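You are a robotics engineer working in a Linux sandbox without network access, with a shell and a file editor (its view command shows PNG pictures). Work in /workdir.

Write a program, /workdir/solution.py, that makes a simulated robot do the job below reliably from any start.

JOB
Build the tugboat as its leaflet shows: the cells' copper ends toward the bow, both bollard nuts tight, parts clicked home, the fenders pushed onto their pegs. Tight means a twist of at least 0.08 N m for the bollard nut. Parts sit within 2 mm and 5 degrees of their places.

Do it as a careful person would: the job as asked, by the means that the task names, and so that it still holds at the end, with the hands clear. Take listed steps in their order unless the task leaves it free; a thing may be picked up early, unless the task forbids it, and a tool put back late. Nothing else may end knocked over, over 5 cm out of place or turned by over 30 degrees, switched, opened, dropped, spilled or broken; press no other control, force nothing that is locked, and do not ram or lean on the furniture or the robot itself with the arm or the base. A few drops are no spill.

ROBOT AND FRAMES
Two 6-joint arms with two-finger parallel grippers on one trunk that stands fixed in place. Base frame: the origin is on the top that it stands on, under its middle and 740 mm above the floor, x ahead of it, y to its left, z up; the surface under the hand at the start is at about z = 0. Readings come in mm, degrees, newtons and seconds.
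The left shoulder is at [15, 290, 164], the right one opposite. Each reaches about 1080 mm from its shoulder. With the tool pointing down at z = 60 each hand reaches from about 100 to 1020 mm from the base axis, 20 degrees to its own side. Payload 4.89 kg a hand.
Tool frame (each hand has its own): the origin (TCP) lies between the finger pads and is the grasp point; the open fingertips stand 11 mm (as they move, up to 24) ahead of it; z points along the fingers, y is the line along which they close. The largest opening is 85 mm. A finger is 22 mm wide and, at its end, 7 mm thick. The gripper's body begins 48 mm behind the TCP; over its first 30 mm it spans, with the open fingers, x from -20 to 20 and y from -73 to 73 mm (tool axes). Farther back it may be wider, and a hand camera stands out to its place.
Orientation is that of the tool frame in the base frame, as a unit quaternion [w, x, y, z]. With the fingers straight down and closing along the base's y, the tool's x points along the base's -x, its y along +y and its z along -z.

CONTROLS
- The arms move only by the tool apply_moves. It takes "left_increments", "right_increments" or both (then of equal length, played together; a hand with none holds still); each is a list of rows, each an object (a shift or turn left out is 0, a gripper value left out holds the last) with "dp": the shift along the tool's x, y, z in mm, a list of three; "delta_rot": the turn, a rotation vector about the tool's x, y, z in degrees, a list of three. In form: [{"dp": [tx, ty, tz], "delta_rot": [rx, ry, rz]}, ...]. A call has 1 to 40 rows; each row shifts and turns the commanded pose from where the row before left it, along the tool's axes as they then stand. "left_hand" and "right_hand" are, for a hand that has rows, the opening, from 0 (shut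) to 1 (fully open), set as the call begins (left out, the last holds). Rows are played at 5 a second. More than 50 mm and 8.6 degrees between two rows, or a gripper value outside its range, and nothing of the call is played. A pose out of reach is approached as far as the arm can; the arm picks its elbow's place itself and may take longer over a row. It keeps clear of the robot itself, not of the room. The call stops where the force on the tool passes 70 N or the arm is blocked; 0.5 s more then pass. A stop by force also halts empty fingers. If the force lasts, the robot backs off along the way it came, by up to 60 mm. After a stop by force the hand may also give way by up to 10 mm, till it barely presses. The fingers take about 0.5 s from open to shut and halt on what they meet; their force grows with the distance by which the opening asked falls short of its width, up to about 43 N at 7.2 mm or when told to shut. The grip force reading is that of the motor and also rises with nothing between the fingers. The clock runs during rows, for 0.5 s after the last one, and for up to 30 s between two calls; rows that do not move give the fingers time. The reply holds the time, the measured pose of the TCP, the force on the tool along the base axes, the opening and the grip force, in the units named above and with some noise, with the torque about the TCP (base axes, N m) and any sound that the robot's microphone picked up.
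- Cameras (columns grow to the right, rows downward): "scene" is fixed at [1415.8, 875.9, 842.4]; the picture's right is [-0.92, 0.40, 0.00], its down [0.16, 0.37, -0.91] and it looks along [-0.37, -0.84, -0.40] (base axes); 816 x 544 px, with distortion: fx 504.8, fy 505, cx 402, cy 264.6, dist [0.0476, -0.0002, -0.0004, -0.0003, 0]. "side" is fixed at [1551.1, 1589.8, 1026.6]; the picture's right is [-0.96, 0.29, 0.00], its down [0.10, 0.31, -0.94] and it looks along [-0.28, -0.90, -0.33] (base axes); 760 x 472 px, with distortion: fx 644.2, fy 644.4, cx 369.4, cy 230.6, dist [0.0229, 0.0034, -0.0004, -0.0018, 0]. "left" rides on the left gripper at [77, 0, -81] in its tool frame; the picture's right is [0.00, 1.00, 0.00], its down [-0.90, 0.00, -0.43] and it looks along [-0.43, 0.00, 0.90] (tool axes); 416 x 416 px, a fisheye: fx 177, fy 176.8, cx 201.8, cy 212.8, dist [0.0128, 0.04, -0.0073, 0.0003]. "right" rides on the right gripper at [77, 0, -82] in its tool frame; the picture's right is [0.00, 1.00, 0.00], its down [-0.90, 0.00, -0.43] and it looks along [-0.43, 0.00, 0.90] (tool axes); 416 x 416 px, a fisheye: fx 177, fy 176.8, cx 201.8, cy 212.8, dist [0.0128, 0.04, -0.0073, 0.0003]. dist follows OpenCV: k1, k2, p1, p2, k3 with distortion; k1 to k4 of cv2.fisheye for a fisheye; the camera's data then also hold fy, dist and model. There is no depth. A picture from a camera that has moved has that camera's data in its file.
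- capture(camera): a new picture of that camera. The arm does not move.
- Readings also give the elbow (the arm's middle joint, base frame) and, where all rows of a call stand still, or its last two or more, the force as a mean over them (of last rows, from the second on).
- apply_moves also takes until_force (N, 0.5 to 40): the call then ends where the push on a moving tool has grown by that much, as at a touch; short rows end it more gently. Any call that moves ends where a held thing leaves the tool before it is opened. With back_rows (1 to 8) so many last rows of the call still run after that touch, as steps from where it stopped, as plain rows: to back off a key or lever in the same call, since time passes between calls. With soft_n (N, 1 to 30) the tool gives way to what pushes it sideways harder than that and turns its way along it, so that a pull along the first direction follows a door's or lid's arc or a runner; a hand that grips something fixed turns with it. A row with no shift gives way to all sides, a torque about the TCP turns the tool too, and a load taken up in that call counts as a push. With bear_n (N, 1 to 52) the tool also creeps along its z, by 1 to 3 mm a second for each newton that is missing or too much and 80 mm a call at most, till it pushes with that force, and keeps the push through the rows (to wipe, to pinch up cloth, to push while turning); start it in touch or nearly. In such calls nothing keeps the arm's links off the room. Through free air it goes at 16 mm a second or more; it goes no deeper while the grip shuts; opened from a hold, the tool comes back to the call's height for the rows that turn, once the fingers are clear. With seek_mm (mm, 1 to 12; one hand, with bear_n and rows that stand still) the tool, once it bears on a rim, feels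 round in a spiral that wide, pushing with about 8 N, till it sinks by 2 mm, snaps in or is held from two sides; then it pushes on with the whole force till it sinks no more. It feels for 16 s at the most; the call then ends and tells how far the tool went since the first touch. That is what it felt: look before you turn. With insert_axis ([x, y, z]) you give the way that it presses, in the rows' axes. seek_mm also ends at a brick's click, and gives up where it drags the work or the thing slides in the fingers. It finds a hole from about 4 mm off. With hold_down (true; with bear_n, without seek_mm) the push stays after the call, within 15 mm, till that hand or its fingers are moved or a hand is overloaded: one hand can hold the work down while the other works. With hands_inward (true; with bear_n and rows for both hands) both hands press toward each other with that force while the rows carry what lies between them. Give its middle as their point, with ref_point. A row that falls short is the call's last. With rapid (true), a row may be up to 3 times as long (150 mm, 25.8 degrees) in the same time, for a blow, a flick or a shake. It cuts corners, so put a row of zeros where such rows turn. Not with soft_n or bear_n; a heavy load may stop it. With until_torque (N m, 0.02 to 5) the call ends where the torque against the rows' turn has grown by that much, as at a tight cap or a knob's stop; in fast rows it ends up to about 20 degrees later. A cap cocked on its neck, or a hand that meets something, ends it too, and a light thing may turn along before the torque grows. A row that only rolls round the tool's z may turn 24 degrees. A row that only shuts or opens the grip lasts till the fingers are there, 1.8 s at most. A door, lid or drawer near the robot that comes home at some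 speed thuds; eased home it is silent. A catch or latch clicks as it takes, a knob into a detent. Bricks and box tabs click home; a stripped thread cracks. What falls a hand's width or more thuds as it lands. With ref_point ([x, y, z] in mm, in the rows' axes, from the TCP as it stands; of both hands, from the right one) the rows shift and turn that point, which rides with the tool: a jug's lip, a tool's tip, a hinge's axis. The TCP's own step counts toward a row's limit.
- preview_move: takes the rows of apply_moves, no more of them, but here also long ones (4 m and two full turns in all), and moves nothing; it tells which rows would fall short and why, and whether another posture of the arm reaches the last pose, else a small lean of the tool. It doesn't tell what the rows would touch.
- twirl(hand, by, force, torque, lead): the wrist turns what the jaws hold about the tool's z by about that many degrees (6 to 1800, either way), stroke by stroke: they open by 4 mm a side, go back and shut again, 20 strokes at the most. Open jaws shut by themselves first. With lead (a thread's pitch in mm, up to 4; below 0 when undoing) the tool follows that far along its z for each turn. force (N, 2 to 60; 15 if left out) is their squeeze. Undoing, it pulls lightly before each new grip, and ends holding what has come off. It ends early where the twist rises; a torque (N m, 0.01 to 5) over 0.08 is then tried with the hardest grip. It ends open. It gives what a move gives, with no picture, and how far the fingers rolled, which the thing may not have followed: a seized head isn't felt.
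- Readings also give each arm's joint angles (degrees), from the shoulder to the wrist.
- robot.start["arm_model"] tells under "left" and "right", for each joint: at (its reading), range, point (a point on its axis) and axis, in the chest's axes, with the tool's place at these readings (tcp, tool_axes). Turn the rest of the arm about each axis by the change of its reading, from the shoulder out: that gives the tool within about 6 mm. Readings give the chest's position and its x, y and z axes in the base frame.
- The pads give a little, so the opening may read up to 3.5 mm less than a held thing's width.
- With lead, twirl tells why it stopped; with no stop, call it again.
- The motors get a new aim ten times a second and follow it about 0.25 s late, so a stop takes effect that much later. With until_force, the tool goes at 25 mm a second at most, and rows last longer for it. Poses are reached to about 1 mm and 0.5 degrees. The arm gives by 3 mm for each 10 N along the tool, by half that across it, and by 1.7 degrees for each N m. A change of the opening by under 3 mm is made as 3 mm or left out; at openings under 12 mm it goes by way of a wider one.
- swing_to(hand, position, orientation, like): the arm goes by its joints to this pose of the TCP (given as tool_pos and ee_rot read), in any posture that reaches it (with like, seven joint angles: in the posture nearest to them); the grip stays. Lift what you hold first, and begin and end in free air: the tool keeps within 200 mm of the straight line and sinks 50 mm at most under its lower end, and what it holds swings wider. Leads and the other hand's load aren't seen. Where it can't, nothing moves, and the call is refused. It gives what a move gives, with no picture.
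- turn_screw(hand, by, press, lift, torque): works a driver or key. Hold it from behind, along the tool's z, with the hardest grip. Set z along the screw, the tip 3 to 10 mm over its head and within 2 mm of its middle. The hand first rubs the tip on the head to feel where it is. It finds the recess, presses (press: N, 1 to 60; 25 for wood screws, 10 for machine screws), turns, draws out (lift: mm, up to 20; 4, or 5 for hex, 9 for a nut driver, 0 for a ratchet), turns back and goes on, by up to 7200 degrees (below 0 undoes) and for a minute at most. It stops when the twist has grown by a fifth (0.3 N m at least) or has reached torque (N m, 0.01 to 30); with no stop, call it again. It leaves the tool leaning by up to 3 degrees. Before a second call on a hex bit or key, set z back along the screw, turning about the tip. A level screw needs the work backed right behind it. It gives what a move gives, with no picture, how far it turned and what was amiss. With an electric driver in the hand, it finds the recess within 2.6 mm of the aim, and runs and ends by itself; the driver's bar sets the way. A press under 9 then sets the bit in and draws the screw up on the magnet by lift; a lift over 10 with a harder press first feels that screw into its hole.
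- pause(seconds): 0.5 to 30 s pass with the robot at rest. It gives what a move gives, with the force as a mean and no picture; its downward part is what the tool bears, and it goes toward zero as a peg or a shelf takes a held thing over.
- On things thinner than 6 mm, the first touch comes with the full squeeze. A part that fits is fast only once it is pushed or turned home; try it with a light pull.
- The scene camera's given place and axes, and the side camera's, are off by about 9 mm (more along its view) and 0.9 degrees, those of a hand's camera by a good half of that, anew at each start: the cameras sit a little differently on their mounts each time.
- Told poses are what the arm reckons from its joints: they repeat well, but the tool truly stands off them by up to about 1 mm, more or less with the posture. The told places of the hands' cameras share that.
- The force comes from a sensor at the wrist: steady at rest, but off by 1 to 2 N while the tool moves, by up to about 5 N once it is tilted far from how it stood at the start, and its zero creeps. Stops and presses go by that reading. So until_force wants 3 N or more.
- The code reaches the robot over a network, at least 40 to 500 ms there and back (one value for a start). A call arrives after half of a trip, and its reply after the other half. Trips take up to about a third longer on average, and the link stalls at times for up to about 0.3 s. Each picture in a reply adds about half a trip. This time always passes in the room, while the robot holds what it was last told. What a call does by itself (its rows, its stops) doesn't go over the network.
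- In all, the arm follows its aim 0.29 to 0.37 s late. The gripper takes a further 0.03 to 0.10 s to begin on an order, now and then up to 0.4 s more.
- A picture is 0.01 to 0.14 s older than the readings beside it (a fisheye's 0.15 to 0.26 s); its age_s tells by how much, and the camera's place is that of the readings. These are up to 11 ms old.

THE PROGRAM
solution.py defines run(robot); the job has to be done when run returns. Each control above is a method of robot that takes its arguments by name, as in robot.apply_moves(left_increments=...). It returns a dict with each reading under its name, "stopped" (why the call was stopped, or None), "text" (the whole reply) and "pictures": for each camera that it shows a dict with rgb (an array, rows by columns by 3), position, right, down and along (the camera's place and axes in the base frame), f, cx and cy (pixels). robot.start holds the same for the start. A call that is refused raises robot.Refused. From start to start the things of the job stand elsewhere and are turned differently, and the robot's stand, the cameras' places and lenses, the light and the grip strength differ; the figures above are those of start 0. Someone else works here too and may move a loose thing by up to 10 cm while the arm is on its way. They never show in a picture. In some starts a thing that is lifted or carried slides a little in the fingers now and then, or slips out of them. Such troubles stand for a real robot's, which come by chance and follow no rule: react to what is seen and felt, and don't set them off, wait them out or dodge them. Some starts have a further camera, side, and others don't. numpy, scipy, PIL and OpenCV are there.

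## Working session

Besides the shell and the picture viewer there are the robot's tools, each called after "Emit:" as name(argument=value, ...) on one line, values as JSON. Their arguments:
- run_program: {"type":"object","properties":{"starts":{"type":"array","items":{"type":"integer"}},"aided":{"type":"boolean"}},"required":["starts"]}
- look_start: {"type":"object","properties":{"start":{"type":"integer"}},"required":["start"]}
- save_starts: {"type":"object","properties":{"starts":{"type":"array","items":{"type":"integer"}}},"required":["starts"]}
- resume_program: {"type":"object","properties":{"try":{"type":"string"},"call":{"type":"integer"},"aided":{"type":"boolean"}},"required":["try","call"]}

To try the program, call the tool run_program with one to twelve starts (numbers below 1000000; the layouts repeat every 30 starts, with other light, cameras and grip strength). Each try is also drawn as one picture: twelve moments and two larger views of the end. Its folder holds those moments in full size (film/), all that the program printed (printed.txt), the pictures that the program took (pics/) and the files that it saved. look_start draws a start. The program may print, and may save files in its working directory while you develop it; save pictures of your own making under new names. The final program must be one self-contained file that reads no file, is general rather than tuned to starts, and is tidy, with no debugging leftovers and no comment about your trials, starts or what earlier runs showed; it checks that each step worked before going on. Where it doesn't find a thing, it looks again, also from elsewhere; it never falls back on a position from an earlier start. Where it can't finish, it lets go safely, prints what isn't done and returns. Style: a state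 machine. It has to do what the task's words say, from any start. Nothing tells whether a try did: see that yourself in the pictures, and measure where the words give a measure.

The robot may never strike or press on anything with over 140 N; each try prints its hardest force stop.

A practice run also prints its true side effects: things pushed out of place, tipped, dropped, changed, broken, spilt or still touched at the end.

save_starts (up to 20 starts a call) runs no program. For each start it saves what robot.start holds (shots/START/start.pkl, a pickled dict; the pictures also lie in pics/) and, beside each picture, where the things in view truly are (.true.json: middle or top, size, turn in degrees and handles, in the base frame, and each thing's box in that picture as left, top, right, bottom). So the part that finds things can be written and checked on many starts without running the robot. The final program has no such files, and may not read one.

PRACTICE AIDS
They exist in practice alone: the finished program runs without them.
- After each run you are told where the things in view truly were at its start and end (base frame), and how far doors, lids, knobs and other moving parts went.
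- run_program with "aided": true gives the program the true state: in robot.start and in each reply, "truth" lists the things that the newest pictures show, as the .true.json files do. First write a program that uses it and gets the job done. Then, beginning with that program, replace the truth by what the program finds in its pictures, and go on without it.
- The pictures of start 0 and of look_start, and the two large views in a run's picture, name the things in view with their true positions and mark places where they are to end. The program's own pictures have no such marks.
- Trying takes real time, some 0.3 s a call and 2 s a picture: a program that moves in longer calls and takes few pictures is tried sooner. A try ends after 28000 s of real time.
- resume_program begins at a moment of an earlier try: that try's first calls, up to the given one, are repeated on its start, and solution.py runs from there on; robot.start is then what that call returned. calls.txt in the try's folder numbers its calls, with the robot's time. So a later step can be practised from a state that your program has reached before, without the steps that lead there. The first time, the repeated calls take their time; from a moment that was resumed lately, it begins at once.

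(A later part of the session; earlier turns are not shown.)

```bash
cd /workdir && cat src/00_head.py src/10_geom.py src/20_kit.py
```

```text
"""Build the kit tugboat as its leaflet shows.

The parts are found by fitting their shapes to pictures from the hand cameras. A state machine then
takes each part through look, pick, turn over where needed, seat and check, in the leaflet's order.
Lengths are in mm, angles in degrees, forces in N; poses are 4 x 4 matrices.
"""

import functools
import itertools
from collections import Counter
from dataclasses import dataclass, field

import cv2
import numpy as np
from scipy.optimize import least_squares
from scipy.spatial import ConvexHull
from scipy.spatial.distance import cdist
from scipy.spatial.transform import Rotation

# ---------------------------------------------------------------------------------------------
# Poses and solids
# ---------------------------------------------------------------------------------------------

EX, EY, EZ = np.eye(3)
(MAT, BENCH, WHITE, BLACK, YELLOW, RED, GREEN, COPPER, TAN, STEEL, BLUE, CREAM, GREY, WOOD, ANY,
 NOTHING) = range(16)


def unit(v):
    return v / np.maximum(np.linalg.norm(v, axis=-1, keepdims=True), 1e-12)


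def shift(x=0.0, y=0.0, z=0.0):
    pose = np.eye(4)
    pose[:3, 3] = x, y, z
    return pose


def raised(pose, by):
    return shift(z=by) @ pose


def turn(axis, degrees):
    pose = np.eye(4)
    pose[:3, :3] = Rotation.from_rotvec(np.asarray(axis, float) * degrees, degrees=True).as_matrix()
    return pose


def inverse(pose):
    out = np.eye(4)
    out[:3, :3] = pose[:3, :3].T
    out[:3, 3] = -pose[:3, :3].T @ pose[:3, 3]
    return out


def carry(pose, points):
    return np.asarray(points, float) @ pose[:3, :3].T + pose[:3, 3]


def spin(pose):
    """The rotation vector of a pose, in degrees."""
    return Rotation.from_matrix(pose[:3, :3]).as_rotvec(degrees=True)


def angle(a, b):
    """The angle between two directions."""
    return float(np.degrees(np.arccos(np.clip(unit(a) @ unit(b), -1, 1))))


def nudge(pose, step, about):
    """Shift a pose by step[:3] and turn it by step[3:] about a point, all in the outer frame."""
    return shift(*(about + step[:3])) @ turn(step[3:], 1) @ shift(*-about) @ pose


def heading(v):
    return float(np.degrees(np.arctan2(v[1], v[0])))


def wrap(degrees, period=360.0):
    return (degrees + period / 2) % period - period / 2


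class Solid:
    """A convex piece of one paint. Its lines are the edges that a picture may show."""

    def __init__(self, paint, corners, lines=(), rod=None):
        self.paint, self.lines, self.rod = paint, lines, rod
        self.corners = np.array(corners, float)
        self.hull = ConvexHull(self.corners)
        _, first = np.unique(np.round(self.hull.equations, 3) + 0.0, axis=0, return_index=True)
        self.planes = self.hull.equations[first]

    def moved(self, pose):
        rod = self.rod and (*carry(pose, self.rod[:2]), self.rod[2])
        return Solid(self.paint, carry(pose, self.corners), [carry(pose, l) for l in self.lines], rod)

    def skin(self, spacing):
        """Rows of a point of the surface, its outward normal, the area it stands for, its paint."""
        rows = []
        for plane in self.planes:
            face = self.corners[np.abs(self.corners @ plane[:3] + plane[3]) < 0.05]
            reach = np.linalg.norm(face[1:] - face[0], axis=1)
            u = unit(face[1 + reach.argmin()] - face[0])
            axes = np.array([u, np.cross(plane[:3], u)])
            flat = (face - face[0]) @ axes.T
            sizes = np.ptp(flat, axis=0)
            counts = np.maximum(1, np.round(sizes / spacing))
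            ticks = [lo + (np.arange(n) + 0.5) * size / n for lo, size, n in zip(flat.min(0), sizes, counts)]
            grid = face[0] + np.array(list(itertools.product(*ticks))) @ axes
            grid = grid[(grid @ self.planes[:, :3].T + self.planes[:, 3]).max(1) < 0.05]
            rest = [*plane[:3], np.prod(sizes / counts), self.paint]
            rows.append(np.hstack([grid, np.tile(rest, (len(grid), 1))]))
        return np.concatenate(rows)


def prism(paint, outline, lo, hi, axis=2, smooth=False, rod=None):
    """An outline swept along an axis. A smooth one shows no edges along its sides."""
    ends = [np.insert(np.array(outline, float), axis, level, axis=1) for level in (lo, hi)]
    lines = [np.vstack([end, end[:1]]) for end in ends]
    if not smooth:
        lines += [np.array(pair) for pair in zip(*ends)]
    return Solid(paint, np.vstack(ends), lines, rod)


def circle(middle, radius, sides, phase=0.0):
    steps = np.radians(phase + np.arange(sides) * 360 / sides)
    return np.array(middle, float) + radius * np.column_stack([np.cos(steps), np.sin(steps)])


def box(paint, x, y, z):
    return prism(paint, [(x[0], y[0]), (x[1], y[0]), (x[1], y[1]), (x[0], y[1])], *z)


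def rod(paint, radius, span, middle=(0, 0), axis=2):
    ends = [np.insert(np.array(middle, float), axis, level) for level in span]
    outline = circle(middle, radius * 1.012, 16)
    return prism(paint, outline, *span, axis, smooth=True, rod=(*ends, radius))


def cone(paint, radii, span):
    foot, top = (np.insert(circle((0, 0), radius * 1.012, 16), 2, level, axis=1) for radius, level in zip(radii, span))
    return Solid(paint, np.vstack([foot, top]), [np.vstack([top, top[:1]])])


def both(half):
    return -half, half


def along(line, spacing):
    """Evenly spread points of a polyline and its direction at each."""
    steps = np.diff(line, axis=0)
    marks = np.r_[0, np.cumsum(np.linalg.norm(steps, axis=1))]
    count = max(1, round(marks[-1] / spacing + 0.013))
    at = (np.arange(count) + 0.507) * marks[-1] / count
    leg = np.searchsorted(marks, at) - 1
    share = (at - marks[leg]) / (marks[leg + 1] - marks[leg])
    return line[leg] + steps[leg] * share[:, None], unit(steps[leg])


class Shape:
    """A rigid thing made of solids."""

    def __init__(self, solids, spacing=2.5):
        self.solids, self.spacing = solids, spacing
        self.planes = np.concatenate([s.planes for s in solids])
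        self.starts = np.cumsum([0] + [len(s.planes) for s in solids[:-1]])
        self.paints = np.array([s.paint for s in solids])
        self.corners = np.concatenate([s.corners for s in solids])
        self.middle = (self.corners.min(0) + self.corners.max(0)) / 2
        self.radius = np.linalg.norm(self.corners - self.middle, axis=1).max()
        edges = [along(line, spacing) for s in solids for line in s.lines]
        self.edge_points = np.concatenate([e[0] for e in edges] or [np.zeros((0, 3))])
        self.edge_ways = np.concatenate([e[1] for e in edges] or [np.zeros((0, 3))])
        self.rods = [(*along(np.array(s.rod[:2]), spacing), s.rod[2]) for s in solids if s.rod]

    def distance(self, points):
        """A lower bound on each point's distance from the shape; negative inside."""
        heights = points @ self.planes[:, :3].T + self.planes[:, 3]
        return np.maximum.reduceat(heights, self.starts, axis=1).min(1)

    def faces(self, points):
        """The number of the plane that each point of the surface lies in."""
        heights = points @ self.planes[:, :3].T + self.planes[:, 3]
        owners = np.searchsorted(self.starts, np.arange(len(self.planes)), side="right") - 1
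        inmost = np.maximum.reduceat(heights, self.starts, axis=1).argmin(1)
        return np.where(owners == inmost[:, None], heights, -np.inf).argmax(1)

    def cast(self, eye, rays):
        """How far each ray from the eye goes before it meets the shape, and the paint there."""
        if len(rays) > 1 and len(rays) * len(self.planes) > 3e5:
            halves = [self.cast(eye, half) for half in np.array_split(rays, 2)]
            return tuple(np.concatenate(pair) for pair in zip(*halves))
        heights = (self.planes[:, :3] @ eye + self.planes[:, 3]).astype(np.float32)
        slopes = rays.astype(np.float32) @ self.planes[:, :3].T.astype(np.float32)
        slopes[slopes == 0] = 1e-9
        meets = -heights / slopes
        enter = np.maximum.reduceat(np.where(slopes < 0, meets, -np.inf), self.starts, axis=1)
        leave = np.minimum.reduceat(np.where(slopes > 0, meets, np.inf), self.starts, axis=1)
        enter[(enter > leave) | (leave < 0)] = np.inf
        first = enter.argmin(1)
        depth = enter[np.arange(len(rays)), first]
        return depth, np.where(np.isfinite(depth), self.paints[first], NOTHING)

    def edges(self, eye):
        """Points and directions of all edges, with the limbs of the rods as seen from the eye."""
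        points, ways = [self.edge_points], [self.edge_ways]
        for spine, way, radius in self.rods:
            out = eye - spine[0]
            out = out - way[0] * (out @ way[0])
            lean = radius / max(np.linalg.norm(out), 1e-6)
            if lean < 0.9:
                side = np.cross(way[0], unit(out)) * np.sqrt(1 - lean ** 2)
                points += [spine + radius * (unit(out) * lean + sign * side) for sign in (1, -1)]
                ways += [way, way]
        return np.concatenate(points), np.concatenate(ways)

    def skin(self):
        """The rows of Solid.skin for the outer surface."""
        rows = np.concatenate([s.skin(1.5 * self.spacing) for s in self.solids])
        return rows[self.distance(rows[:, :3] + 0.1 * rows[:, 3:6]) > 0]

    def cloud(self):
        """Points all over the outside, to check for room."""
        return np.concatenate([self.skin[:, :3], self.edge_points, self.corners])


# ---------------------------------------------------------------------------------------------
# The shapes of the hand and the kit. The boat's x points to the bow, its y to port.
# ---------------------------------------------------------------------------------------------

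WIDEST = 85.0
MAT_TOP = 9.0
MAT_HALF = np.array([155.0, 320.0])
DECK_LINE = np.array([
    (-120, 3), (-118.5, 10), (-115.5, 19.7), (-110.5, 29), (-103.5, 36.4), (-94.5, 41.5),
    (-83.5, 45.4), (-69.5, 47.4), (-50, 48), (30, 47.6), (50.5, 44.6), (65.5, 40.5), (80.5, 33.8),
    (95.5, 24.3), (107.5, 13.9), (114, 6.5), (116.5, 1.5)])
FLOOR, RIM, DECK_TOP = 6.0, 42.0, 46.0
STUDS = (94.0, -102.0)
PEGS, PEG_LEVEL, PEG_END = (15.0, -45.0), 27.0, 62.0


def tip_lead(opening):
    """How far the fingertips stand ahead of the TCP at an opening."""
    return np.sqrt(57.5 ** 2 - (opening / 2 - 5.7) ** 2) - 33


@functools.lru_cache(maxsize=None)
def gripper(opening, margin=0.0):
    """The hand in the tool's frame, at a whole number of mm of opening."""
    tip, pad, m = tip_lead(opening), opening / 2, margin
    finger = [(pad - m, tip + m), (pad + 7.5 + m, tip + m), (pad + 11.5 + m, tip - 10),
              (pad + 12 + m, tip - 38), (pad - m, tip - 38)]
    links = [(pad + 1 - m, tip - 38), (pad + 13 + m, tip - 36), (pad + 33 + m, tip - 45),
             (70, -94), (7, -94), (7, -76)]
    solids = [box(BLACK, both(21 + m), both(38 + m), (-104, -48 + m)),
              rod(BLACK, 39 + m, (-205, -96)),
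              box(BLACK, (-55, -28), both(19), (-122, -80))]
    for side in (1, -1):
        solids += [prism(BLACK, np.array(finger) * (side, 1), *both(11 + m), axis=0),
                   prism(BLACK, np.array(links) * (side, 1), *both(20 + m), axis=0)]
    if not margin:
        camera = [(36, -128), (36, -116), (62, -92), (86, -81), (102, -107), (76, -120)]
        solids.append(prism(BLACK, camera, -16, 16, axis=1))
    return Shape(solids, 4.0)


def deck_outline(stern=0.0, bow=0.0, side=0.0):
    """The boat's outline, drawn in by so much at its stern, bow and sides."""
    x, y = np.vstack([DECK_LINE, DECK_LINE[::-1] * (1, -1)]).T
    return np.column_stack([x * (1 - np.where(x < 0, stern, bow) / 120), y * (1 - side / 48)])


def wall(paint, loops, shown):
    """A closed wall through loops of (outline, level); the first so many loops show as edges."""
    loops = [np.insert(outline, 2, level, axis=1) for outline, level in loops]
    pieces = [[loop[[k - 1, k]] for loop in loops] for k in range(len(loops[0]))]
    return [Solid(paint, np.vstack(piece), piece[:shown]) for piece in pieces]


def hull_solids(decked):
    outer, inner, floor = deck_outline(), deck_outline(4, 6, 4), deck_outline(10.6, 10.6, 8.1)
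    solids = [rod(STEEL, 2.5, (RIM, 58), (x, 0)) for x in STUDS]
    solids += [rod(BLUE, 5, span, (x, PEG_LEVEL), axis=1)
               for x in PEGS for span in ((44, PEG_END), (-PEG_END, -44))]
    if decked:
        corners = [np.insert(outer, 2, RIM, axis=1), np.insert(floor, 2, 0, axis=1)]
        return solids + [Solid(BLUE, np.vstack(corners))]
    solids += wall(BLUE, [(outer, RIM), (inner, RIM), (floor, FLOOR + 0.1),
                          ((outer + 2 * floor) / 3, FLOOR)], 3)
    solids += [Solid(BLUE, prism(BLUE, floor, 0, FLOOR).corners)]
    solids += [rod(BLUE, 5, (FLOOR, RIM), (x, 0)) for x in STUDS]
    for x in (34, 66):
        rings = [circle((x, 0), radius, 12) for radius in (10.6, 13.1)]
        solids += wall(BLUE, [(ring, level) for level in (13, FLOOR) for ring in rings], 2)
    solids += [box(BLUE, x, y, (FLOOR, 16.5)) for x, y in (
        ((-83.3, -81), both(13)), ((-55.3, -53), both(13)),
        ((-83.3, -53), (10.7, 13)), ((-83.3, -53), (-13, -10.7)))]
    solids += [box(BLACK, x, both(26), (FLOOR, top))
               for x, top in (((-46.6, -43.9), 22.8), ((-43.9, 7.6), 12.2), ((7.6, 10.7), 22.8))]
    return solids + [box(ANY, (x - 2.4, x + 2.4), (y - 1.5, y + 1.5), (12.2, 18.8))
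                     for x in (-37, 1) for y in (-24, -6, 6, 24)]


def mat_shape():
    """The mat, seen from the middle of its top, with the rests that are fixed on it."""
    solids = [box(MAT, *map(both, MAT_HALF), (-MAT_TOP, 0)),
              box(GREY, (-122, -48), (-276, -176), (0, 4)),
              box(GREY, (5, 75), (-268, -232), (0, 4)),
              rod(GREY, 14, (0, 4), (65, 268)), rod(GREY, 8, (4, 13.5), (65, 268)),
              rod(ANY, 3.5, (4, 13.6), (65, 268)),
              box(GREY, (84, 96), both(51), (0, 3))]
    solids += [box(GREY, x, (-276, -176), (4, 10)) for x in ((-122, -115.5), (-102.5, -67.5), (-54.5, -48))]
    solids += [Solid(GREY, box(GREY, (-122, -48), y, (4, 10)).corners)
               for y in ((-276, -270.5), (-241.5, -210.5), (-181.5, -176))]
    solids += [box(GREY, (x - 1.3, x + 1.3), (-268, -232), (4, 6.5)) for x in (9, 26, 54, 71)]
    solids += [box(GREY, (60, 120), (y - 4, y + 4), (0, 10)) for y in (-55, 55)]
    return Shape(solids, 5.0)


def octagon(a, b, cut):
    quarter = np.array([(a, b - cut), (a - cut, b)])
    half = np.vstack([quarter, quarter[::-1] * (-1, 1)])
    return np.vstack([half, -half])


@dataclass(eq=False)
class Kind:
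    """A sort of part.

    Its z is up on the boat; a round one is the same all round that axis. `downs` are the directions
    of its frame that may point down where it lies. A grip is a point between the fingers, the axis
    along which they close and the width there. `twins` are the turns that leave it the same.
    """
    name: str
    shape: Shape
    downs: list
    grips: list = ()
    round: bool = False
    twins: tuple = ()

    @property
    def sure(self):
        """The least share of the best possible rating that shows such a part. Bare steel shows poorly."""
        return 0.18 if STEEL in self.shape.paints else 0.33


UPRIGHT, UPENDED = (0, 0, -1), (0, 0, 1)
OVER, ABOUT = turn(EX, 180), turn(EZ, 180)

HULL = Kind("hull", Shape(hull_solids(False), 3.0), [UPRIGHT])
BENCHTOP = Kind("bench", Shape([
    Solid(BENCH, box(BENCH, (-700, 0), both(600), (-2, 0)).corners, [np.array([(0, -600, 0), (0, 600, 0)])]),
    Solid(WOOD, box(WOOD, (0, 200), both(600), (-2, -0.5)).corners)], 12.0), [UPRIGHT])
WORKMAT = Kind("mat", mat_shape(), [UPRIGHT])
LEAFLET = Kind("leaflet", Shape([prism(WHITE, [(0, 8), (-150.5, 265), (-153.5, 263), (-3, 6)], -210, 210, axis=1)],
                                10.0), [UPRIGHT])
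SLUG = Kind("slug", Shape([rod(STEEL, 10, both(11))]), [UPRIGHT, (1, 0, 0)],
            [(0 * EZ, EY, 20), (6 * EZ, EY, 20), (0 * EZ, EZ, 22)], True, (OVER,))
CELL = Kind("cell", Shape([rod(GREEN, 7, (-25, 11)), rod(COPPER, 7, (11, 24)), rod(ANY, 2.5, (24, 25))]),
            [(1, 0, 0)], [(0 * EZ, EY, 14), (0 * EZ, EZ, 50)], True)
MOTOR = Kind("motor", Shape([
    rod(RED, 3.1, (-18, -10), axis=0), rod(ANY, 1, (-10, -6), axis=0),
    prism(STEEL, octagon(10, 8, 2), -6, 13.6, axis=0),
    prism(CREAM, octagon(9.5, 7.5, 1), 13.6, 18, axis=0)], 2.0),
    [UPRIGHT, (0, 1, 0), (1, 0, 0)],
    [((4, 0, 4), EY, 20), ((4, 0, 0), EY, 20), ((0, 0, 0), EX, 36), ((4, 0, 0), EZ, 16)], twins=(OVER,))
DECK = Kind("deck", Shape([
    prism(TAN, deck_outline(), 0, 4, smooth=True), box(TAN, (-26, 50), both(24), (4, 14)),
    box(TAN, (-64, -52), both(8), (4, 8))] + [rod(ANY, 3, (-0.1, 4.1), (x, 0)) for x in STUDS], 3.5),
    [UPRIGHT], [((-2, 0, 12), EY, 48)])
NUT = Kind("nut", Shape([cone(BLACK, (9.05, 8), (7, 8.3)), rod(BLACK, 9.05, (-3.8, 7)), rod(BLACK, 6.6, (-8.4, -3.8)),
                         rod(ANY, 2.5, (-8.5, -4))], 2.0),
           [UPRIGHT, UPENDED, (1, 0, -0.05)], [(3 * EZ, EY, 19), (-EZ, EY, 19), (0 * EZ, EZ, 17)], True)
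WINCH = Kind("winch", Shape([
    box(GREEN, both(10), both(15), (-12.5, -4)), rod(TAN, 6.4, both(12), (0, 4), axis=1),
    box(GREEN, both(8.7), (12, 15), (-4, 12.5)), box(GREEN, both(8.7), (-15, -12), (-4, 12.5)),
    box(ANY, both(6.5), both(8.5), (-12.6, -12))], 2.0),
    [UPRIGHT, (1, 0, 0.07), UPENDED, (0, 1, 0)], [(0 * EZ, EY, 30), (-7 * EZ, EX, 20)], twins=(ABOUT,))
CABIN = Kind("cabin", Shape([
    box(WHITE, both(42), both(28), (-20, 10)), box(WHITE, (4, 34), both(17), (10, 15)),
    rod(WHITE, 7.5, (10, 20), (-25, 0))]
    + [rod(BLACK, 5, both(28.2), (x, -1.5), axis=1) for x in (-24, 0, 24)], 3.0),
    [UPRIGHT, (0, 1, 0), (0, -1, 0)], [(0 * EZ, EY, 56)])
STACK = Kind("smokestack", Shape([rod(YELLOW, 13, (-22, 16)), rod(YELLOW, 7.6, (16, 22)), rod(ANY, 8, (-22.1, -20))]),
             [UPRIGHT, (1, 0, 0)], [(0 * EZ, EY, 26), (8 * EZ, EY, 26), (0 * EZ, EZ, 44)], True)
WHEELHOUSE = Kind("wheelhouse", Shape([
    box(WHITE, both(19), both(21), (-17, 13)), box(WHITE, both(10), both(10), (13, 17)),
    box(BLACK, (-4, 14), both(21.2), (-1.5, 10.5))]
    + [box(BLACK, (18, 19.2), (y - 4.8, y + 4.8), (-1.5, 10.5)) for y in (-12, 0, 12)]),
    [UPRIGHT, (0, 1, 0), (0, -1, 0), (1, 0, 0), (-1, 0, 0)], [(2 * EZ, EY, 42), (2 * EZ, EX, 38)])
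RING = Kind("stack ring", Shape([rod(BLACK, 13, both(5.7)), rod(ANY, 8.1, both(5.8))], 2.0),
            [UPRIGHT, (1, 0, 0)], [(2 * EZ, EY, 26)], True, (OVER,))
ROOF = Kind("roof", Shape([box(RED, both(23), both(23), (0, 9.3)), rod(RED, 6.5, (9.3, 17.5)),
                           rod(ANY, 3.3, (9.3, 17.6))]),
            [UPRIGHT, (0.45, 0, 1)], [(7 * EZ, EY, 46)], twins=tuple(turn(EZ, 90 * k) for k in (1, 2, 3)))
MAST = Kind("mast", Shape([rod(WHITE, 3, (-33, -7)), rod(YELLOW, 7, both(7)), rod(WHITE, 2, (7, 22))], 2.0),
            [(1, 0, -0.15), (1, 0, 0)], [(0 * EZ, EY, 14), (-5.5 * EZ, EZ, 55)], True)
FENDER = Kind("fender", Shape([rod(BLACK, 14, both(3.5)), rod(BLACK, 12, both(5.5)), rod(ANY, 5.5, both(5.6))], 2.0),
              [(1, 0, 0), UPRIGHT], [(0 * EZ, EY, 28)], True, (OVER,))
ALIKE = ((DECK,), (CABIN,), (ROOF,), (STACK,), (WHEELHOUSE,), (CELL, WINCH), (MAST,),
         (FENDER, RING, NUT, MOTOR, SLUG))
RACK = [shift(x, y, 18) @ turn(EY, 90) for x in (-109, -61) for y in (-256, -196)]


@dataclass(eq=False)
class Seat:
    """A place on the boat: how deep the part goes in, how far the tool may lean, which way it goes."""
    name: str
    kind: Kind
    pose: np.ndarray
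    entry: float
    lean: float = 10.0
    way: np.ndarray = field(default_factory=lambda: -EZ)


SEATS = [
    Seat("forward slug", SLUG, shift(66, 0, 17), 7),
    Seat("aft slug", SLUG, shift(34, 0, 17), 7),
    Seat("port cell", CELL, shift(-18.5, 15, 19) @ turn(EY, 90), 11),
    Seat("starboard cell", CELL, shift(-18.5, -15, 19) @ turn(EY, 90), 11),
    Seat("motor", MOTOR, shift(-74, 0, 19.7), 5),
    Seat("deck", DECK, shift(0, 0, RIM), 16),
    *(Seat(f"{end} nut", NUT, shift(x, 0, 54.5), 11, 3) for end, x in zip(("bow", "stern"), STUDS)),
    Seat("winch", WINCH, shift(-58, 0, 58.5), 4),
    Seat("cabin", CABIN, shift(12, 0, 66), 10),
    Seat("smokestack", STACK, shift(-13, 0, 98), 10),
    Seat("wheelhouse", WHEELHOUSE, shift(31, 0, 93), 5),
    Seat("stack ring", RING, shift(-13, 0, 119.7), 6),
    Seat("roof", ROOF, shift(31, 0, 106), 4),
    Seat("mast", MAST, shift(31, 0, 148.5), 8, 55),
    *(Seat(f"{end} {side} fender", FENDER, shift(x, sign * 53.5, PEG_LEVEL) @ turn(EX, 90), 14, 30, -sign * EY)
      for side, sign in (("starboard", -1), ("port", 1)) for end, x in zip(("forward", "aft"), PEGS))]


def boat_with(seats):
    """The boat with these seats filled."""
    decked = any(seat.kind is DECK for seat in seats)
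    shown = [seat for seat in seats if not (decked and seat.kind in (SLUG, CELL, MOTOR))]
    parts = [solid.moved(seat.pose) for seat in shown for solid in seat.kind.shape.solids]
    return Kind("boat", Shape(hull_solids(decked) + parts, 3.0), [UPRIGHT])
```

```bash
cd /workdir && cat src/50_arm.py src/60_shop.py
```

```text
# ---------------------------------------------------------------------------------------------
# The arms
# ---------------------------------------------------------------------------------------------

UPPER_ARM, FOREARM, WRIST_LINK, WRIST_BACK, SIDESTEP = 425.0, 392.0, 100.0, 242.0, 134.0
DOWN = turn(EY, 180)
HAND_BALLS = np.array([(0, 0, -190, 42), (0, 0, -150, 42), (0, 0, -110, 45), (75, 0, -102, 28),
                       (-40, 0, -100, 27), (0, 40, -75, 36), (0, -40, -75, 36), (0, 0, -10, 40)], float)


class Trouble(Exception):
    """A step did not go as it should."""


class Slipped(Trouble):
    """A hand has lost what it held."""


class Strayed(Trouble):
    """The boat is not where it was."""


def stance(point, yaw, tilt=0.0, seen_at=(0, 0, 0)):
    """A pose of the tool that has a point at a place of its own frame. Tilt lowers the camera."""
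    return shift(*point) @ turn(EZ, yaw) @ turn(EY, -tilt) @ DOWN @ shift(*-np.array(seen_at, float))


def slant(tool):
    return angle(tool[:3, 2], -EZ)


def way_in(tool):
    """The steepest way down that keeps to the plane of the pads."""
    return unit(tool[2, 1] * tool[:3, 1] - EZ)


def gap(shape, pose, others, limit):
    """How far a placed shape is from other (shape, pose) pairs, if that is under the limit."""
    least, corners = limit, carry(pose, shape.corners)
    low, high = corners.min(0) - limit, corners.max(0) + limit
    for other, place in others:
        theirs = carry(place, other.corners)
        if (theirs.min(0) < high).all() and (theirs.max(0) > low).all():
            points = carry(inverse(pose) @ place, other.cloud)
            near = ((points > shape.corners.min(0) - limit) & (points < shape.corners.max(0) + limit)).all(1)
            least = min(least, shape.distance(points[near]).min(initial=limit))
            near = ((corners > theirs.min(0) - limit) & (corners < theirs.max(0) + limit)).all(1)
            least = min(least, other.distance(carry(inverse(place), corners[near])).min(initial=limit))
    return least


class Hand:
    """One arm with its gripper and camera, and its latest readings."""

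    def __init__(self, name, side, start):
        self.name, self.side, self.camera = name, side, Camera()
        self.base = np.add(start["arm_model"][name]["point"][0], start["chest position"])
        self.load = self.grasp = self.seen = None
        self.read(start)

    def read(self, reply):
        w, *xyz = reply[f"{self.name}_ee_rot"]
        self.pose = shift(*reply[f"{self.name}_tool_pos"])
        self.pose[:3, :3] = Rotation.from_quat([*xyz, w]).as_matrix()
        self.opening = reply[f"{self.name}_grip_width"]
        self.force = np.array(reply[f"{self.name}_contact_force"])

    def posture(self, tool, spare=8.0):
        """The wrist's roll and balls that cover the arm at a pose, or None where it has no reach to spare."""
        wrist = tool[:3, 3] - WRIST_BACK * tool[:3, 2] - self.base
        if np.hypot(*wrist[:2]) < 2 * SIDESTEP:
            return None
        swing = np.arctan2(wrist[1], wrist[0]) + self.side * np.arcsin(SIDESTEP / np.hypot(*wrist[:2]))
        ahead, left = np.array([np.cos(swing), np.sin(swing), 0]), np.array([-np.sin(swing), np.cos(swing), 0])
        link = np.cross(tool[:3, 2], left)
        knuckle = wrist - WRIST_LINK * unit(link)
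        reach = np.hypot(knuckle @ ahead, knuckle[2])
        if np.linalg.norm(link) < 0.45 or not 200 < reach < UPPER_ARM + FOREARM - spare:
            return None
        lift = np.arctan2(knuckle[2], knuckle @ ahead) + np.arccos(
            (reach ** 2 + UPPER_ARM ** 2 - FOREARM ** 2) / (2 * reach * UPPER_ARM))
        elbow, inward = UPPER_ARM * (np.cos(lift) * ahead + np.sin(lift) * EZ), -self.side * SIDESTEP * left
        limbs = ((0.7 * inward, 1.18 * inward, 66, 3), (1.03 * inward, 1.03 * inward + elbow, 63, 18),
                 (1.1 * inward + elbow, elbow, 58, 3), (elbow, knuckle - inward, 40, 10),
                 (knuckle - 1.1 * inward, knuckle + 0.1 * inward, 48, 5),
                 (1.1 * knuckle - 0.1 * wrist, 1.1 * wrist - 0.1 * knuckle, 47, 4))
        balls = [np.linspace([*(self.base + a), r], [*(self.base + b), r], n) for a, b, r, n in limbs]
        balls.append(np.column_stack([carry(tool, HAND_BALLS[:, :3]), HAND_BALLS[:, 3]]))
        return heading([-tool[:3, 0] @ link, -tool[:3, 1] @ link]), np.concatenate(balls)

    def line(self, start, goal, step, turning=8.0):
        """Poses on the straight way between two, rolled the way that the wrist's range allows."""
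        swing = unit(np.cross(start[:3, 2], goal[:3, 2])) * angle(start[:3, 2], goal[:3, 2])
        twist = spin(inverse(turn(swing, 1) @ start) @ goal)[2]

        def at(share):
            pose = turn(swing, share) @ start @ turn(EZ, twist * share)
            pose[:3, 3] = start[:3, 3] + share * (goal - start)[:3, 3]
            return pose

        rolls = [posture[0] for posture in map(self.posture, map(at, np.linspace(0, 1, 5))) if posture]
        if rolls:
            twist += np.unwrap(rolls, period=360)[-1] - rolls[-1]
        count = max(np.linalg.norm((goal - start)[:3, 3]) / step, np.hypot(np.linalg.norm(swing), twist) / turning)
        return [at(share) for share in np.linspace(0, 1, int(count) + 2)[1:]]


class Body:
    """The robot's moves, and the room that they need."""

    def __init__(self, robot):
        self.robot = robot
        self.left, self.right = Hand("left", 1, robot.start), Hand("right", -1, robot.start)
        self.hands = self.left, self.right
        self.sounds = []

    def other(self, hand):
        return self.right if hand is self.left else self.left

    def note(self, reply):
        for hand in self.hands:
            hand.read(reply)
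        if reply.get("heard"):
            self.sounds.append(reply["heard"])
        for hand in self.hands:
            if hand.load and ("left the tool" in (reply["stopped"] or "") or hand.opening < hand.grasp.width - 5):
                raise Slipped(f"the {hand.load.kind.name} slipped out of the fingers")
        return reply["stopped"]

    def play(self, hand, path, opening=None, **options):
        """Lead a hand through poses. Returns why it was stopped, or None."""
        steps = [inverse(a) @ b for a, b in zip([hand.pose] + path, path)]
        rows = [{"dp": np.round(s[:3, 3], 4).tolist(), "delta_rot": np.round(spin(s), 4).tolist()} for s in steps]
        if opening is not None:
            options[f"{hand.name}_hand"] = float(np.clip(opening / WIDEST, 0, 1))
        for first in range(0, len(rows), 40):
            options[f"{hand.name}_increments"] = rows[first:first + 40]
            stopped = self.note(self.robot.apply_moves(**options))
            if stopped:
                return stopped
        return None

    def still(self, hand, rows=1, opening=None, **options):
        return self.play(hand, [hand.pose] * rows, opening, **options)

    def go(self, hand, path, opening=None):
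        stopped = self.play(hand, path + path[-1:], opening)
        if stopped or np.linalg.norm((hand.pose - path[-1])[:3, 3]) > 20:
            raise Trouble(stopped or f"the {hand.name} hand fell short")

    def settle(self, hand, goal, within=0.3):
        """Get to a nearby pose as exactly as the arm can."""
        for _ in range(4):
            if np.linalg.norm((hand.pose - goal)[:3, 3]) < within and abs(spin(inverse(goal) @ hand.pose)).max() < 0.4:
                break
            self.go(hand, hand.line(hand.pose, goal, 15))

    def lift(self, hand, by):
        """Draw a hand straight up, also from where it bears on something."""
        goal = raised(hand.pose, by)
        for _ in range(2):
            if goal[2, 3] - hand.pose[2, 3] > 3:
                self.play(hand, hand.line(hand.pose, goal, 8) + [goal])

    def feel(self, hand, goal, force=4.0):
        """Go slowly toward a pose. Returns whether something was met on the way."""
        return bool(self.play(hand, hand.line(hand.pose, goal, 4, 2), until_force=force))

    def bear(self, hand, way, force, rows=7, **options):
        """Push a way with a force."""
        axis = np.round(way @ hand.pose[:3, :3], 4).tolist()
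        return self.still(hand, rows, bear_n=force, insert_axis=axis, **options)

    def snap(self, hand):
        picture = self.robot.capture(camera=hand.name)["pictures"][hand.name]
        return View(picture, hand.camera, hand.pose, hand.opening)

# ---------------------------------------------------------------------------------------------
# What is known to be on the bench, and getting about over it
# ---------------------------------------------------------------------------------------------

CRUISE = 62.0
LENS = (77, 0, -81)


def from_board(points):
    """How far points of the leaflet's frame are from its board."""
    local = carry(turn(EY, 30), points - (-77.5, 0, 135))
    return np.linalg.norm(np.maximum(np.abs(local) - (3, 210, 150), 0), axis=1)


class Shop(Body):
    """The robot among the things that it has seen."""

    def __init__(self, robot):
        super().__init__(robot)
        self.boat = None
        self.fixtures = {}
        self.loose = []

    def others(self, *without):
        things = [self.boat, *self.fixtures.values(), *self.loose]
        return [thing.placed for thing in things if thing and thing not in without]

    def arm_gap(self, hand, tool, caution=1.0, slid=0.0):
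        """How far the arm keeps from the leaflet, were that slid so far. Minus infinity where it can't get."""
        posture = hand.posture(tool, 10 + 35 * caution)
        if posture is None or abs(posture[0]) > 175 - 10 * caution:
            return -np.inf
        if LEAFLET not in self.fixtures:
            return np.inf
        centres, radii = posture[1][:, :3], posture[1][:, 3]
        arm = slice(-len(HAND_BALLS))
        by_boat = np.linalg.norm((centres - self.boat.pose[:3, 3])[:, :2], axis=1) < 120
        if (centres[:, 2] - radii < np.where(by_boat, self.boat.kind.shape.corners[:, 2].max() + 25, 60))[arm].any():
            return -np.inf
        return (from_board(carry(inverse(self.fixtures[LEAFLET].pose), centres) - slid * EY) - radii).min()

    def apart(self, hand, tool, theirs):
        """How far the arms keep from each other with their tools at these poses."""
        postures = hand.posture(tool), self.other(hand).posture(theirs)
        if None in postures:
            return np.inf
        (_, a), (_, b) = postures
        return (cdist(a[:, :3], b[:, :3]) - a[:, 3:] - b[:, 3]).min()

    def free_way(self, hand, start, goal, opening):
        """The corners of a way up, across and down to a pose, no higher than it has to be, or None."""
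        shapes = [(gripper(round(opening)), np.eye(4))] + ([hand.load.placed] if hand.load else [])
        floor, others = CRUISE * (np.linalg.norm((goal - start)[:2, 3]) > 70), self.others()
        allowed = min(5.0, *(self.arm_gap(hand, tool, 0) - 3 for tool in (start, goal)))

        def clear(tool):
            return (self.arm_gap(hand, tool, 0.1) > allowed and self.apart(hand, tool, self.other(hand).pose) > 8
                    and all(carry(tool @ place, shape.corners)[:, 2].min() > floor
                            and gap(shape, tool @ place, others, 14) > 12 for shape, place in shapes))

        for level in min(start[2, 3], goal[2, 3]) + np.arange(0, 450, 15):
            up, over = (raised(pose, max(level - pose[2, 3], 0)) for pose in (start, goal))
            if clear(up) and clear(over) and all(map(clear, hand.line(up, over, 30))):
                return [up, over, goal]
        return None

    def travel(self, hand, goal, opening=None):
        """Go to a pose by a free way, if need be by way of the hand's own side of the bench."""
        wide = hand.opening if opening is None else opening
        ways = [self.free_way(hand, hand.pose, goal, wide)]
        if None in ways:
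            via = stance((470, hand.side * 220, 300), 0)
            ways = [self.free_way(hand, hand.pose, via, wide), self.free_way(hand, via, goal, wide)]
        if None in ways:
            raise Trouble(f"no free way for the {hand.name} hand")
        step = 30 if hand.load else 45
        for up, over, end in ways:
            if up[2, 3] > hand.pose[2, 3] + 1:
                self.go(hand, hand.line(hand.pose, up, step))
            down = [over] + hand.line(over, end, step) if over[2, 3] > end[2, 3] + 1 else []
            self.go(hand, hand.line(hand.pose, over, step) + down, opening)

    def park(self, hand, slid=0.0):
        """Take a hand out of the way, as far to its own side as the leaflet allows, also when slid so far."""
        homes = [stance((x, hand.side * y, z), 0) for x, y, z in (
            (480, 500, 300), (500, 440, 380), (520, 390, 460), (540, 350, 520), (520, 310, 540))]
        home = max(homes, key=lambda home: min(self.arm_gap(hand, home), self.arm_gap(hand, home, slid=slid), 25))
        if np.linalg.norm((hand.pose - home)[:3, 3]) > 10:
            self.travel(hand, home)

    def vantage(self, hand, point, tool, others):
        """A pose to look at a point from: the one given, or that leant or raised to where there is room."""
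        leans = [turn(EZ, 0)] + [turn(axis, by) for by in (10, 20, 30)
                                 for axis in (-EY, hand.side * EX, unit(hand.side * EX - EY))]
        for height, lean in itertools.product((0, 30, 70), leans):
            leant = shift(*point + height * EZ) @ lean @ shift(*-point) @ tool
            eye = carry(leant, LENS)
            if self.arm_gap(hand, leant) > 8 and gap(gripper(WIDEST), leant, self.others(), 14) > 12 and (
                    sight(eye, unit(point - eye)[None], others)[0][0] > np.linalg.norm(point - eye) - 8):
                return leant
        return None

    def look(self, hand, aims, past=()):
        """Pictures from such poses as there is room for, with a free sight past some things.

        An aim holds the arguments of stance.
        """
        self.park(self.other(hand))
        views = []
        for aim in aims:
            tool = self.vantage(hand, np.array(aim[0], float), stance(*aim), past)
            if tool is not None:
                self.travel(hand, tool, WIDEST)
                views.append(self.snap(hand))
        return views
```

```bash
cd /workdir && cat src/70_plan.py
```

```text
# ---------------------------------------------------------------------------------------------
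# Choosing how to hold a part
# ---------------------------------------------------------------------------------------------

STEEPEST = 56.0
DETOUR, TURN_OVER = 14.0, 40.0
OPEN_TO_LEAVE = 6


@dataclass(eq=False)
class Grasp:
    """The tool's pose in a part's frame, the fingers' width on it and before, and its riskiness."""
    tool: np.ndarray
    width: int
    opening: int
    cost: float = 0.0


@functools.lru_cache(maxsize=None)
def grasps(kind):
    found = []
    for (point, axis, width), sign in itertools.product(kind.grips, (1, -1)):
        frame, across = shift(*point), np.roll(axis, 1)
        frame[:3, :3] = np.column_stack([np.cross(sign * axis, across), sign * axis, across])
        by_ends = kind.round and axis is EZ
        for degrees in np.arange(0, 15 if by_ends else 360, 7.5):
            turned = frame @ turn(EY, degrees)
            for depth, aside, spare in itertools.product((3, 4.5, 7, 11), (0, 4, -4, 7, -7), (12, 6)):
                cost = 10 / depth + 0.04 * aside ** 2 + 0.5 * (12 - spare) + 3 * by_ends
                found.append(Grasp(turned @ shift(aside, 0, depth - tip_lead(width)), width, width + spare, cost))
    return found


def leaning(poses, options, most=STEEPEST):
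    """The cost of the tool's lean, for each pose of a part and each grasp."""
    upward = np.array(poses)[:, 2, :3] @ np.array([grasp.tool[:3, 2] for grasp in options]).T
    degrees = np.degrees(np.arccos(np.clip(-upward, -1, 1)))
    return np.where(degrees <= most, 0.05 * degrees + 0.0015 * degrees ** 2, np.inf)


def lowest(poses, options):
    """How high the lowest fingertip corner stands, for each pose of a part and each grasp."""
    tips = np.array([[(x, y * (grasp.width / 2 + 4), tip_lead(grasp.width), 1) for x in (-11, 11) for y in (-1, 1)]
                     for grasp in options])
    return np.einsum("pi,gij,gkj->pgk", np.array(poses)[:, 2], [grasp.tool for grasp in options], tips, optimize=True).min(2)


def lack(room):
    """The cost of having so little room."""
    return np.where(room > -0.5, 1.5 * np.maximum(3 - room, 0) ** 2, np.inf)


def fall(rests, options):
    """From how high a part has to be let go for the fingers to keep off the mat, and the cost."""
    height = np.maximum(3 - lowest(rests, options), 0)
    return height, np.where(height < 7.5, height, np.inf) + leaning(rests, options)


def detours(seat):
    """Each way to lay a part down, with the cost of the turns that it then still needs."""
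    ups = [guise[2, :3] for guise in guises(seat.kind, seat.pose)]
    rests = [resting(seat.kind, down, 0) for down in seat.kind.downs]
    return [(DETOUR + TURN_OVER * round(min(angle(rest[2, :3], up) for up in ups) / 90), guises(seat.kind, rest))
            for rest in rests]


def squeeze(tool, width, opening, way, others):
    """The cost of the room that the hand lacks at a pose and on its way there."""
    room = min(3.0, carry(tool, gripper(width).corners)[:, 2].min())
    for wide, back in ((width, 0), (opening, 0), (opening, 12), (opening, 35)):
        if room > -0.5:
            room = min(room, gap(gripper(wide), shift(*-back * way) @ tool, others, 3))
    return float(lack(room))


class Planner(Shop):
    """Weighs hands, grasps and places against each other."""

    def __init__(self, robot):
        super().__init__(robot)
        self.shunned, self.known_backings = [], {}

    def strain(self, hand, tool):
        """The cost of a pose to an arm. Poses like one that led to trouble cost more."""
        room = self.arm_gap(hand, tool)
        if room < 4:
            return np.inf
        failures = sum(who is hand and np.linalg.norm((tool - old)[:3, 3]) < 30
                       and np.linalg.norm(spin(inverse(old) @ tool)) < 25 for who, old in self.shunned)
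        across = -hand.side * tool[1, 3]
        return max(0.0, 15 - room) + 0.004 * max(0.0, across) + 0.05 * max(0.0, across - 200) + 8 * failures

    def easiest(self, hand, grasp, poses, limit, hindrance, most=STEEPEST):
        """Of some poses of a part, the one at which a hand holds it most easily, with the cost."""
        leans, best = leaning(poses, [grasp], most)[:, 0], (np.inf, None)
        tools = [pose @ grasp.tool for pose in poses]
        costs = [lean + self.strain(hand, tool) if lean < limit else np.inf for lean, tool in zip(leans, tools)]
        for index in np.argsort(costs, kind="stable"):
            if costs[index] >= min(limit, best[0]) - 0.05:
                break
            cost = costs[index] + hindrance(poses[index], tools[index])
            if cost < min(limit, best[0]):
                best = cost, poses[index]
        return best

    def picking(self, hand, grasp, part, limit):
        others = self.others(part)

        def hindrance(pose, tool):
            if gap(gripper(grasp.opening), tool, [part.placed], 2) < 1.5:
                return np.inf
            return squeeze(tool, grasp.width, grasp.opening, way_in(tool), others) + 12 * abs(tool[2, 1])

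        return self.easiest(hand, grasp, guises(part.kind, part.pose), limit, hindrance)

    def seating(self, hand, grasp, seat, others, limit):
        way = self.boat.pose[:3, :3] @ seat.way

        def hindrance(pose, tool):
            cost = squeeze(tool, grasp.width, grasp.width + OPEN_TO_LEAVE, way, others)
            return cost + self.backing(hand, tool, seat)[0] if seat.kind is FENDER and cost < limit else cost

        return self.easiest(hand, grasp, guises(seat.kind, self.boat.pose @ seat.pose), limit, hindrance, seat.lean)

    def backings(self, helper, seat):
        """The poses in which a hand's shut fingers back the peg opposite a fender's, with their costs."""
        key = helper, seat, self.boat.pose.tobytes(), self.fixtures[LEAFLET].pose.tobytes()
        if key not in self.known_backings:
            peg = self.boat.pose @ shift(*seat.pose[:3, 3] * (1, 0, 1) + (PEG_END + 1) * seat.way - EZ)
            tips = gripper(0).corners[gripper(0).corners[:, 2] > tip_lead(0) - 11]
            found = self.known_backings[key] = []
            for tilt, lean, roll in itertools.product((5, 15, 25), (-20, 0, 20, 40), (0, 90, 180, 270)):
                tool = turn(EY, helper.side * lean) @ stance((0, 0, 0), heading(-seat.way), tilt) @ turn(EZ, roll)
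                out = carry(tool, tips) @ seat.way
                pose = peg @ tool @ shift(*-tips[out < out.min() + 0.3].mean(0))
                cost = self.strain(helper, pose) + 0.02 * (tilt + abs(lean))
                if cost < np.inf and gap(gripper(0), pose, self.others(*self.loose), 1) > 0:
                    found.append((cost + float(lack(gap(gripper(0), raised(pose, 25), self.others(), 3))), pose))
            found.sort(key=lambda backing: backing[0])
        return self.known_backings[key]

    def backing(self, hand, tool, seat):
        """The best pose for the other hand to back the boat in while a fender is pushed on, with its cost."""
        best = np.inf, None
        for cost, pose in self.backings(self.other(hand), seat):
            if cost < best[0]:
                room = min(self.apart(hand, tool, pose), self.apart(hand, raised(tool, 30), pose))
                cost += 0.5 * max(0.0, 25 - room)
                best = (cost, pose) if room > 8 and cost < best[0] else best
        return best

    def free_spots(self, hand, near, others):
        """The roomiest places on the mat that a hand gets to easily."""
        ticks = [np.arange(-half - 6, half + 9, 6) for half in MAT_HALF]
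        points = carry(self.fixtures[WORKMAT].pose, list(itertools.product(*ticks, [0.0])))
        free = np.abs(ground(points, others)[0] - MAT_TOP) < 0.7
        room = 6 * cv2.distanceTransform(free.reshape(len(ticks[0]), -1).astype(np.uint8), cv2.DIST_L2, 5).ravel()
        merit, spots = np.minimum(room, 60) - 0.04 * np.linalg.norm(points - near, axis=1), []
        merit[room < 20] = -np.inf
        while len(spots) < 4 and merit.max() > -np.inf:
            spot = points[merit.argmax()]
            merit[np.linalg.norm(points - spot, axis=1) < 45] = -np.inf
            if self.strain(hand, stance(spot + 30 * EZ, 0)) < 1:
                spots.append(spot)
        return spots

    def laying(self, hand, grasp, seat, spots, others, limit):
        """The best place and way to lay a part down, so as to take it anew."""
        def hindrance(pose, tool):
            if gap(seat.kind.shape, raised(pose, 6), others, 5) < 4.5 or abs(tool[2, 1]) > 0.2:
                return np.inf
            return squeeze(tool, grasp.width, grasp.width + OPEN_TO_LEAVE, -EZ, others)

        best = np.inf, None
        for cost, rests in sorted(detours(seat), key=lambda detour: detour[0]):
            heights, costs = (column[:, 0] for column in fall(rests, [grasp]))
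            rest = raised(rests[costs.argmin()], heights[costs.argmin()])
            for rank, spot in enumerate(spots):
                extra = cost + heights[costs.argmin()] + 0.3 * rank
                if cost + costs.min() + 0.3 * rank < min(limit, best[0]):
                    poses = [shift(*spot) @ turn(EZ, yaw) @ rest for yaw in range(0, 360, 30)]
                    own, pose = self.easiest(hand, grasp, poses, min(limit, best[0]) - extra, hindrance)
                    best = best if pose is None else (extra + own, pose)
        return best

    def choose_grasp(self, part, seat):
        """The hand, the grasp and the part's matching pose that get it to its seat most easily."""
        options, others = grasps(part.kind), self.others(part)
        poses, floor = guises(part.kind, part.pose), carry(part.pose, part.kind.shape.corners)[:, 2].min()
        floor = min(floor, ground(part.middle + np.insert(circle((0, 0), 12, 8), 2, 0, axis=1), others)[0].min())
        picks = (leaning(poses, options) + lack(lowest(poses, options) - floor)).min(0) + [g.cost for g in options]
        direct = leaning(guises(seat.kind, seat.pose), options, seat.lean).min(0)
        later = np.min([cost + fall(rests, options)[1].min(0) for cost, rests in detours(seat)], axis=0)
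        spots = {hand: self.free_spots(hand, part.middle, others) for hand in self.hands}
        hands = sorted(self.hands, key=lambda hand: -hand.side * part.middle[1])
        bounds, best, plan = np.concatenate([picks + direct, picks + later]), 150.0, None
        for index in np.argsort(bounds):
            if bounds[index] > best - 0.3:
                break
            grasp, onward = options[index % len(options)], bounds[index] - picks[index % len(options)]
            for hand in hands:
                cost, pose = self.picking(hand, grasp, part, best - grasp.cost - onward)
                left = best - grasp.cost - cost
                if pose is not None:
                    cost += grasp.cost + (self.seating(hand, grasp, seat, others, left) if index < len(options) else
                                          self.laying(hand, grasp, seat, spots[hand], others, left))[0]
                if cost < best:
                    best, plan = cost, (hand, grasp, pose)
        if plan is None:
            raise Trouble(f"no way to take the {part.kind.name}")
        return plan
```

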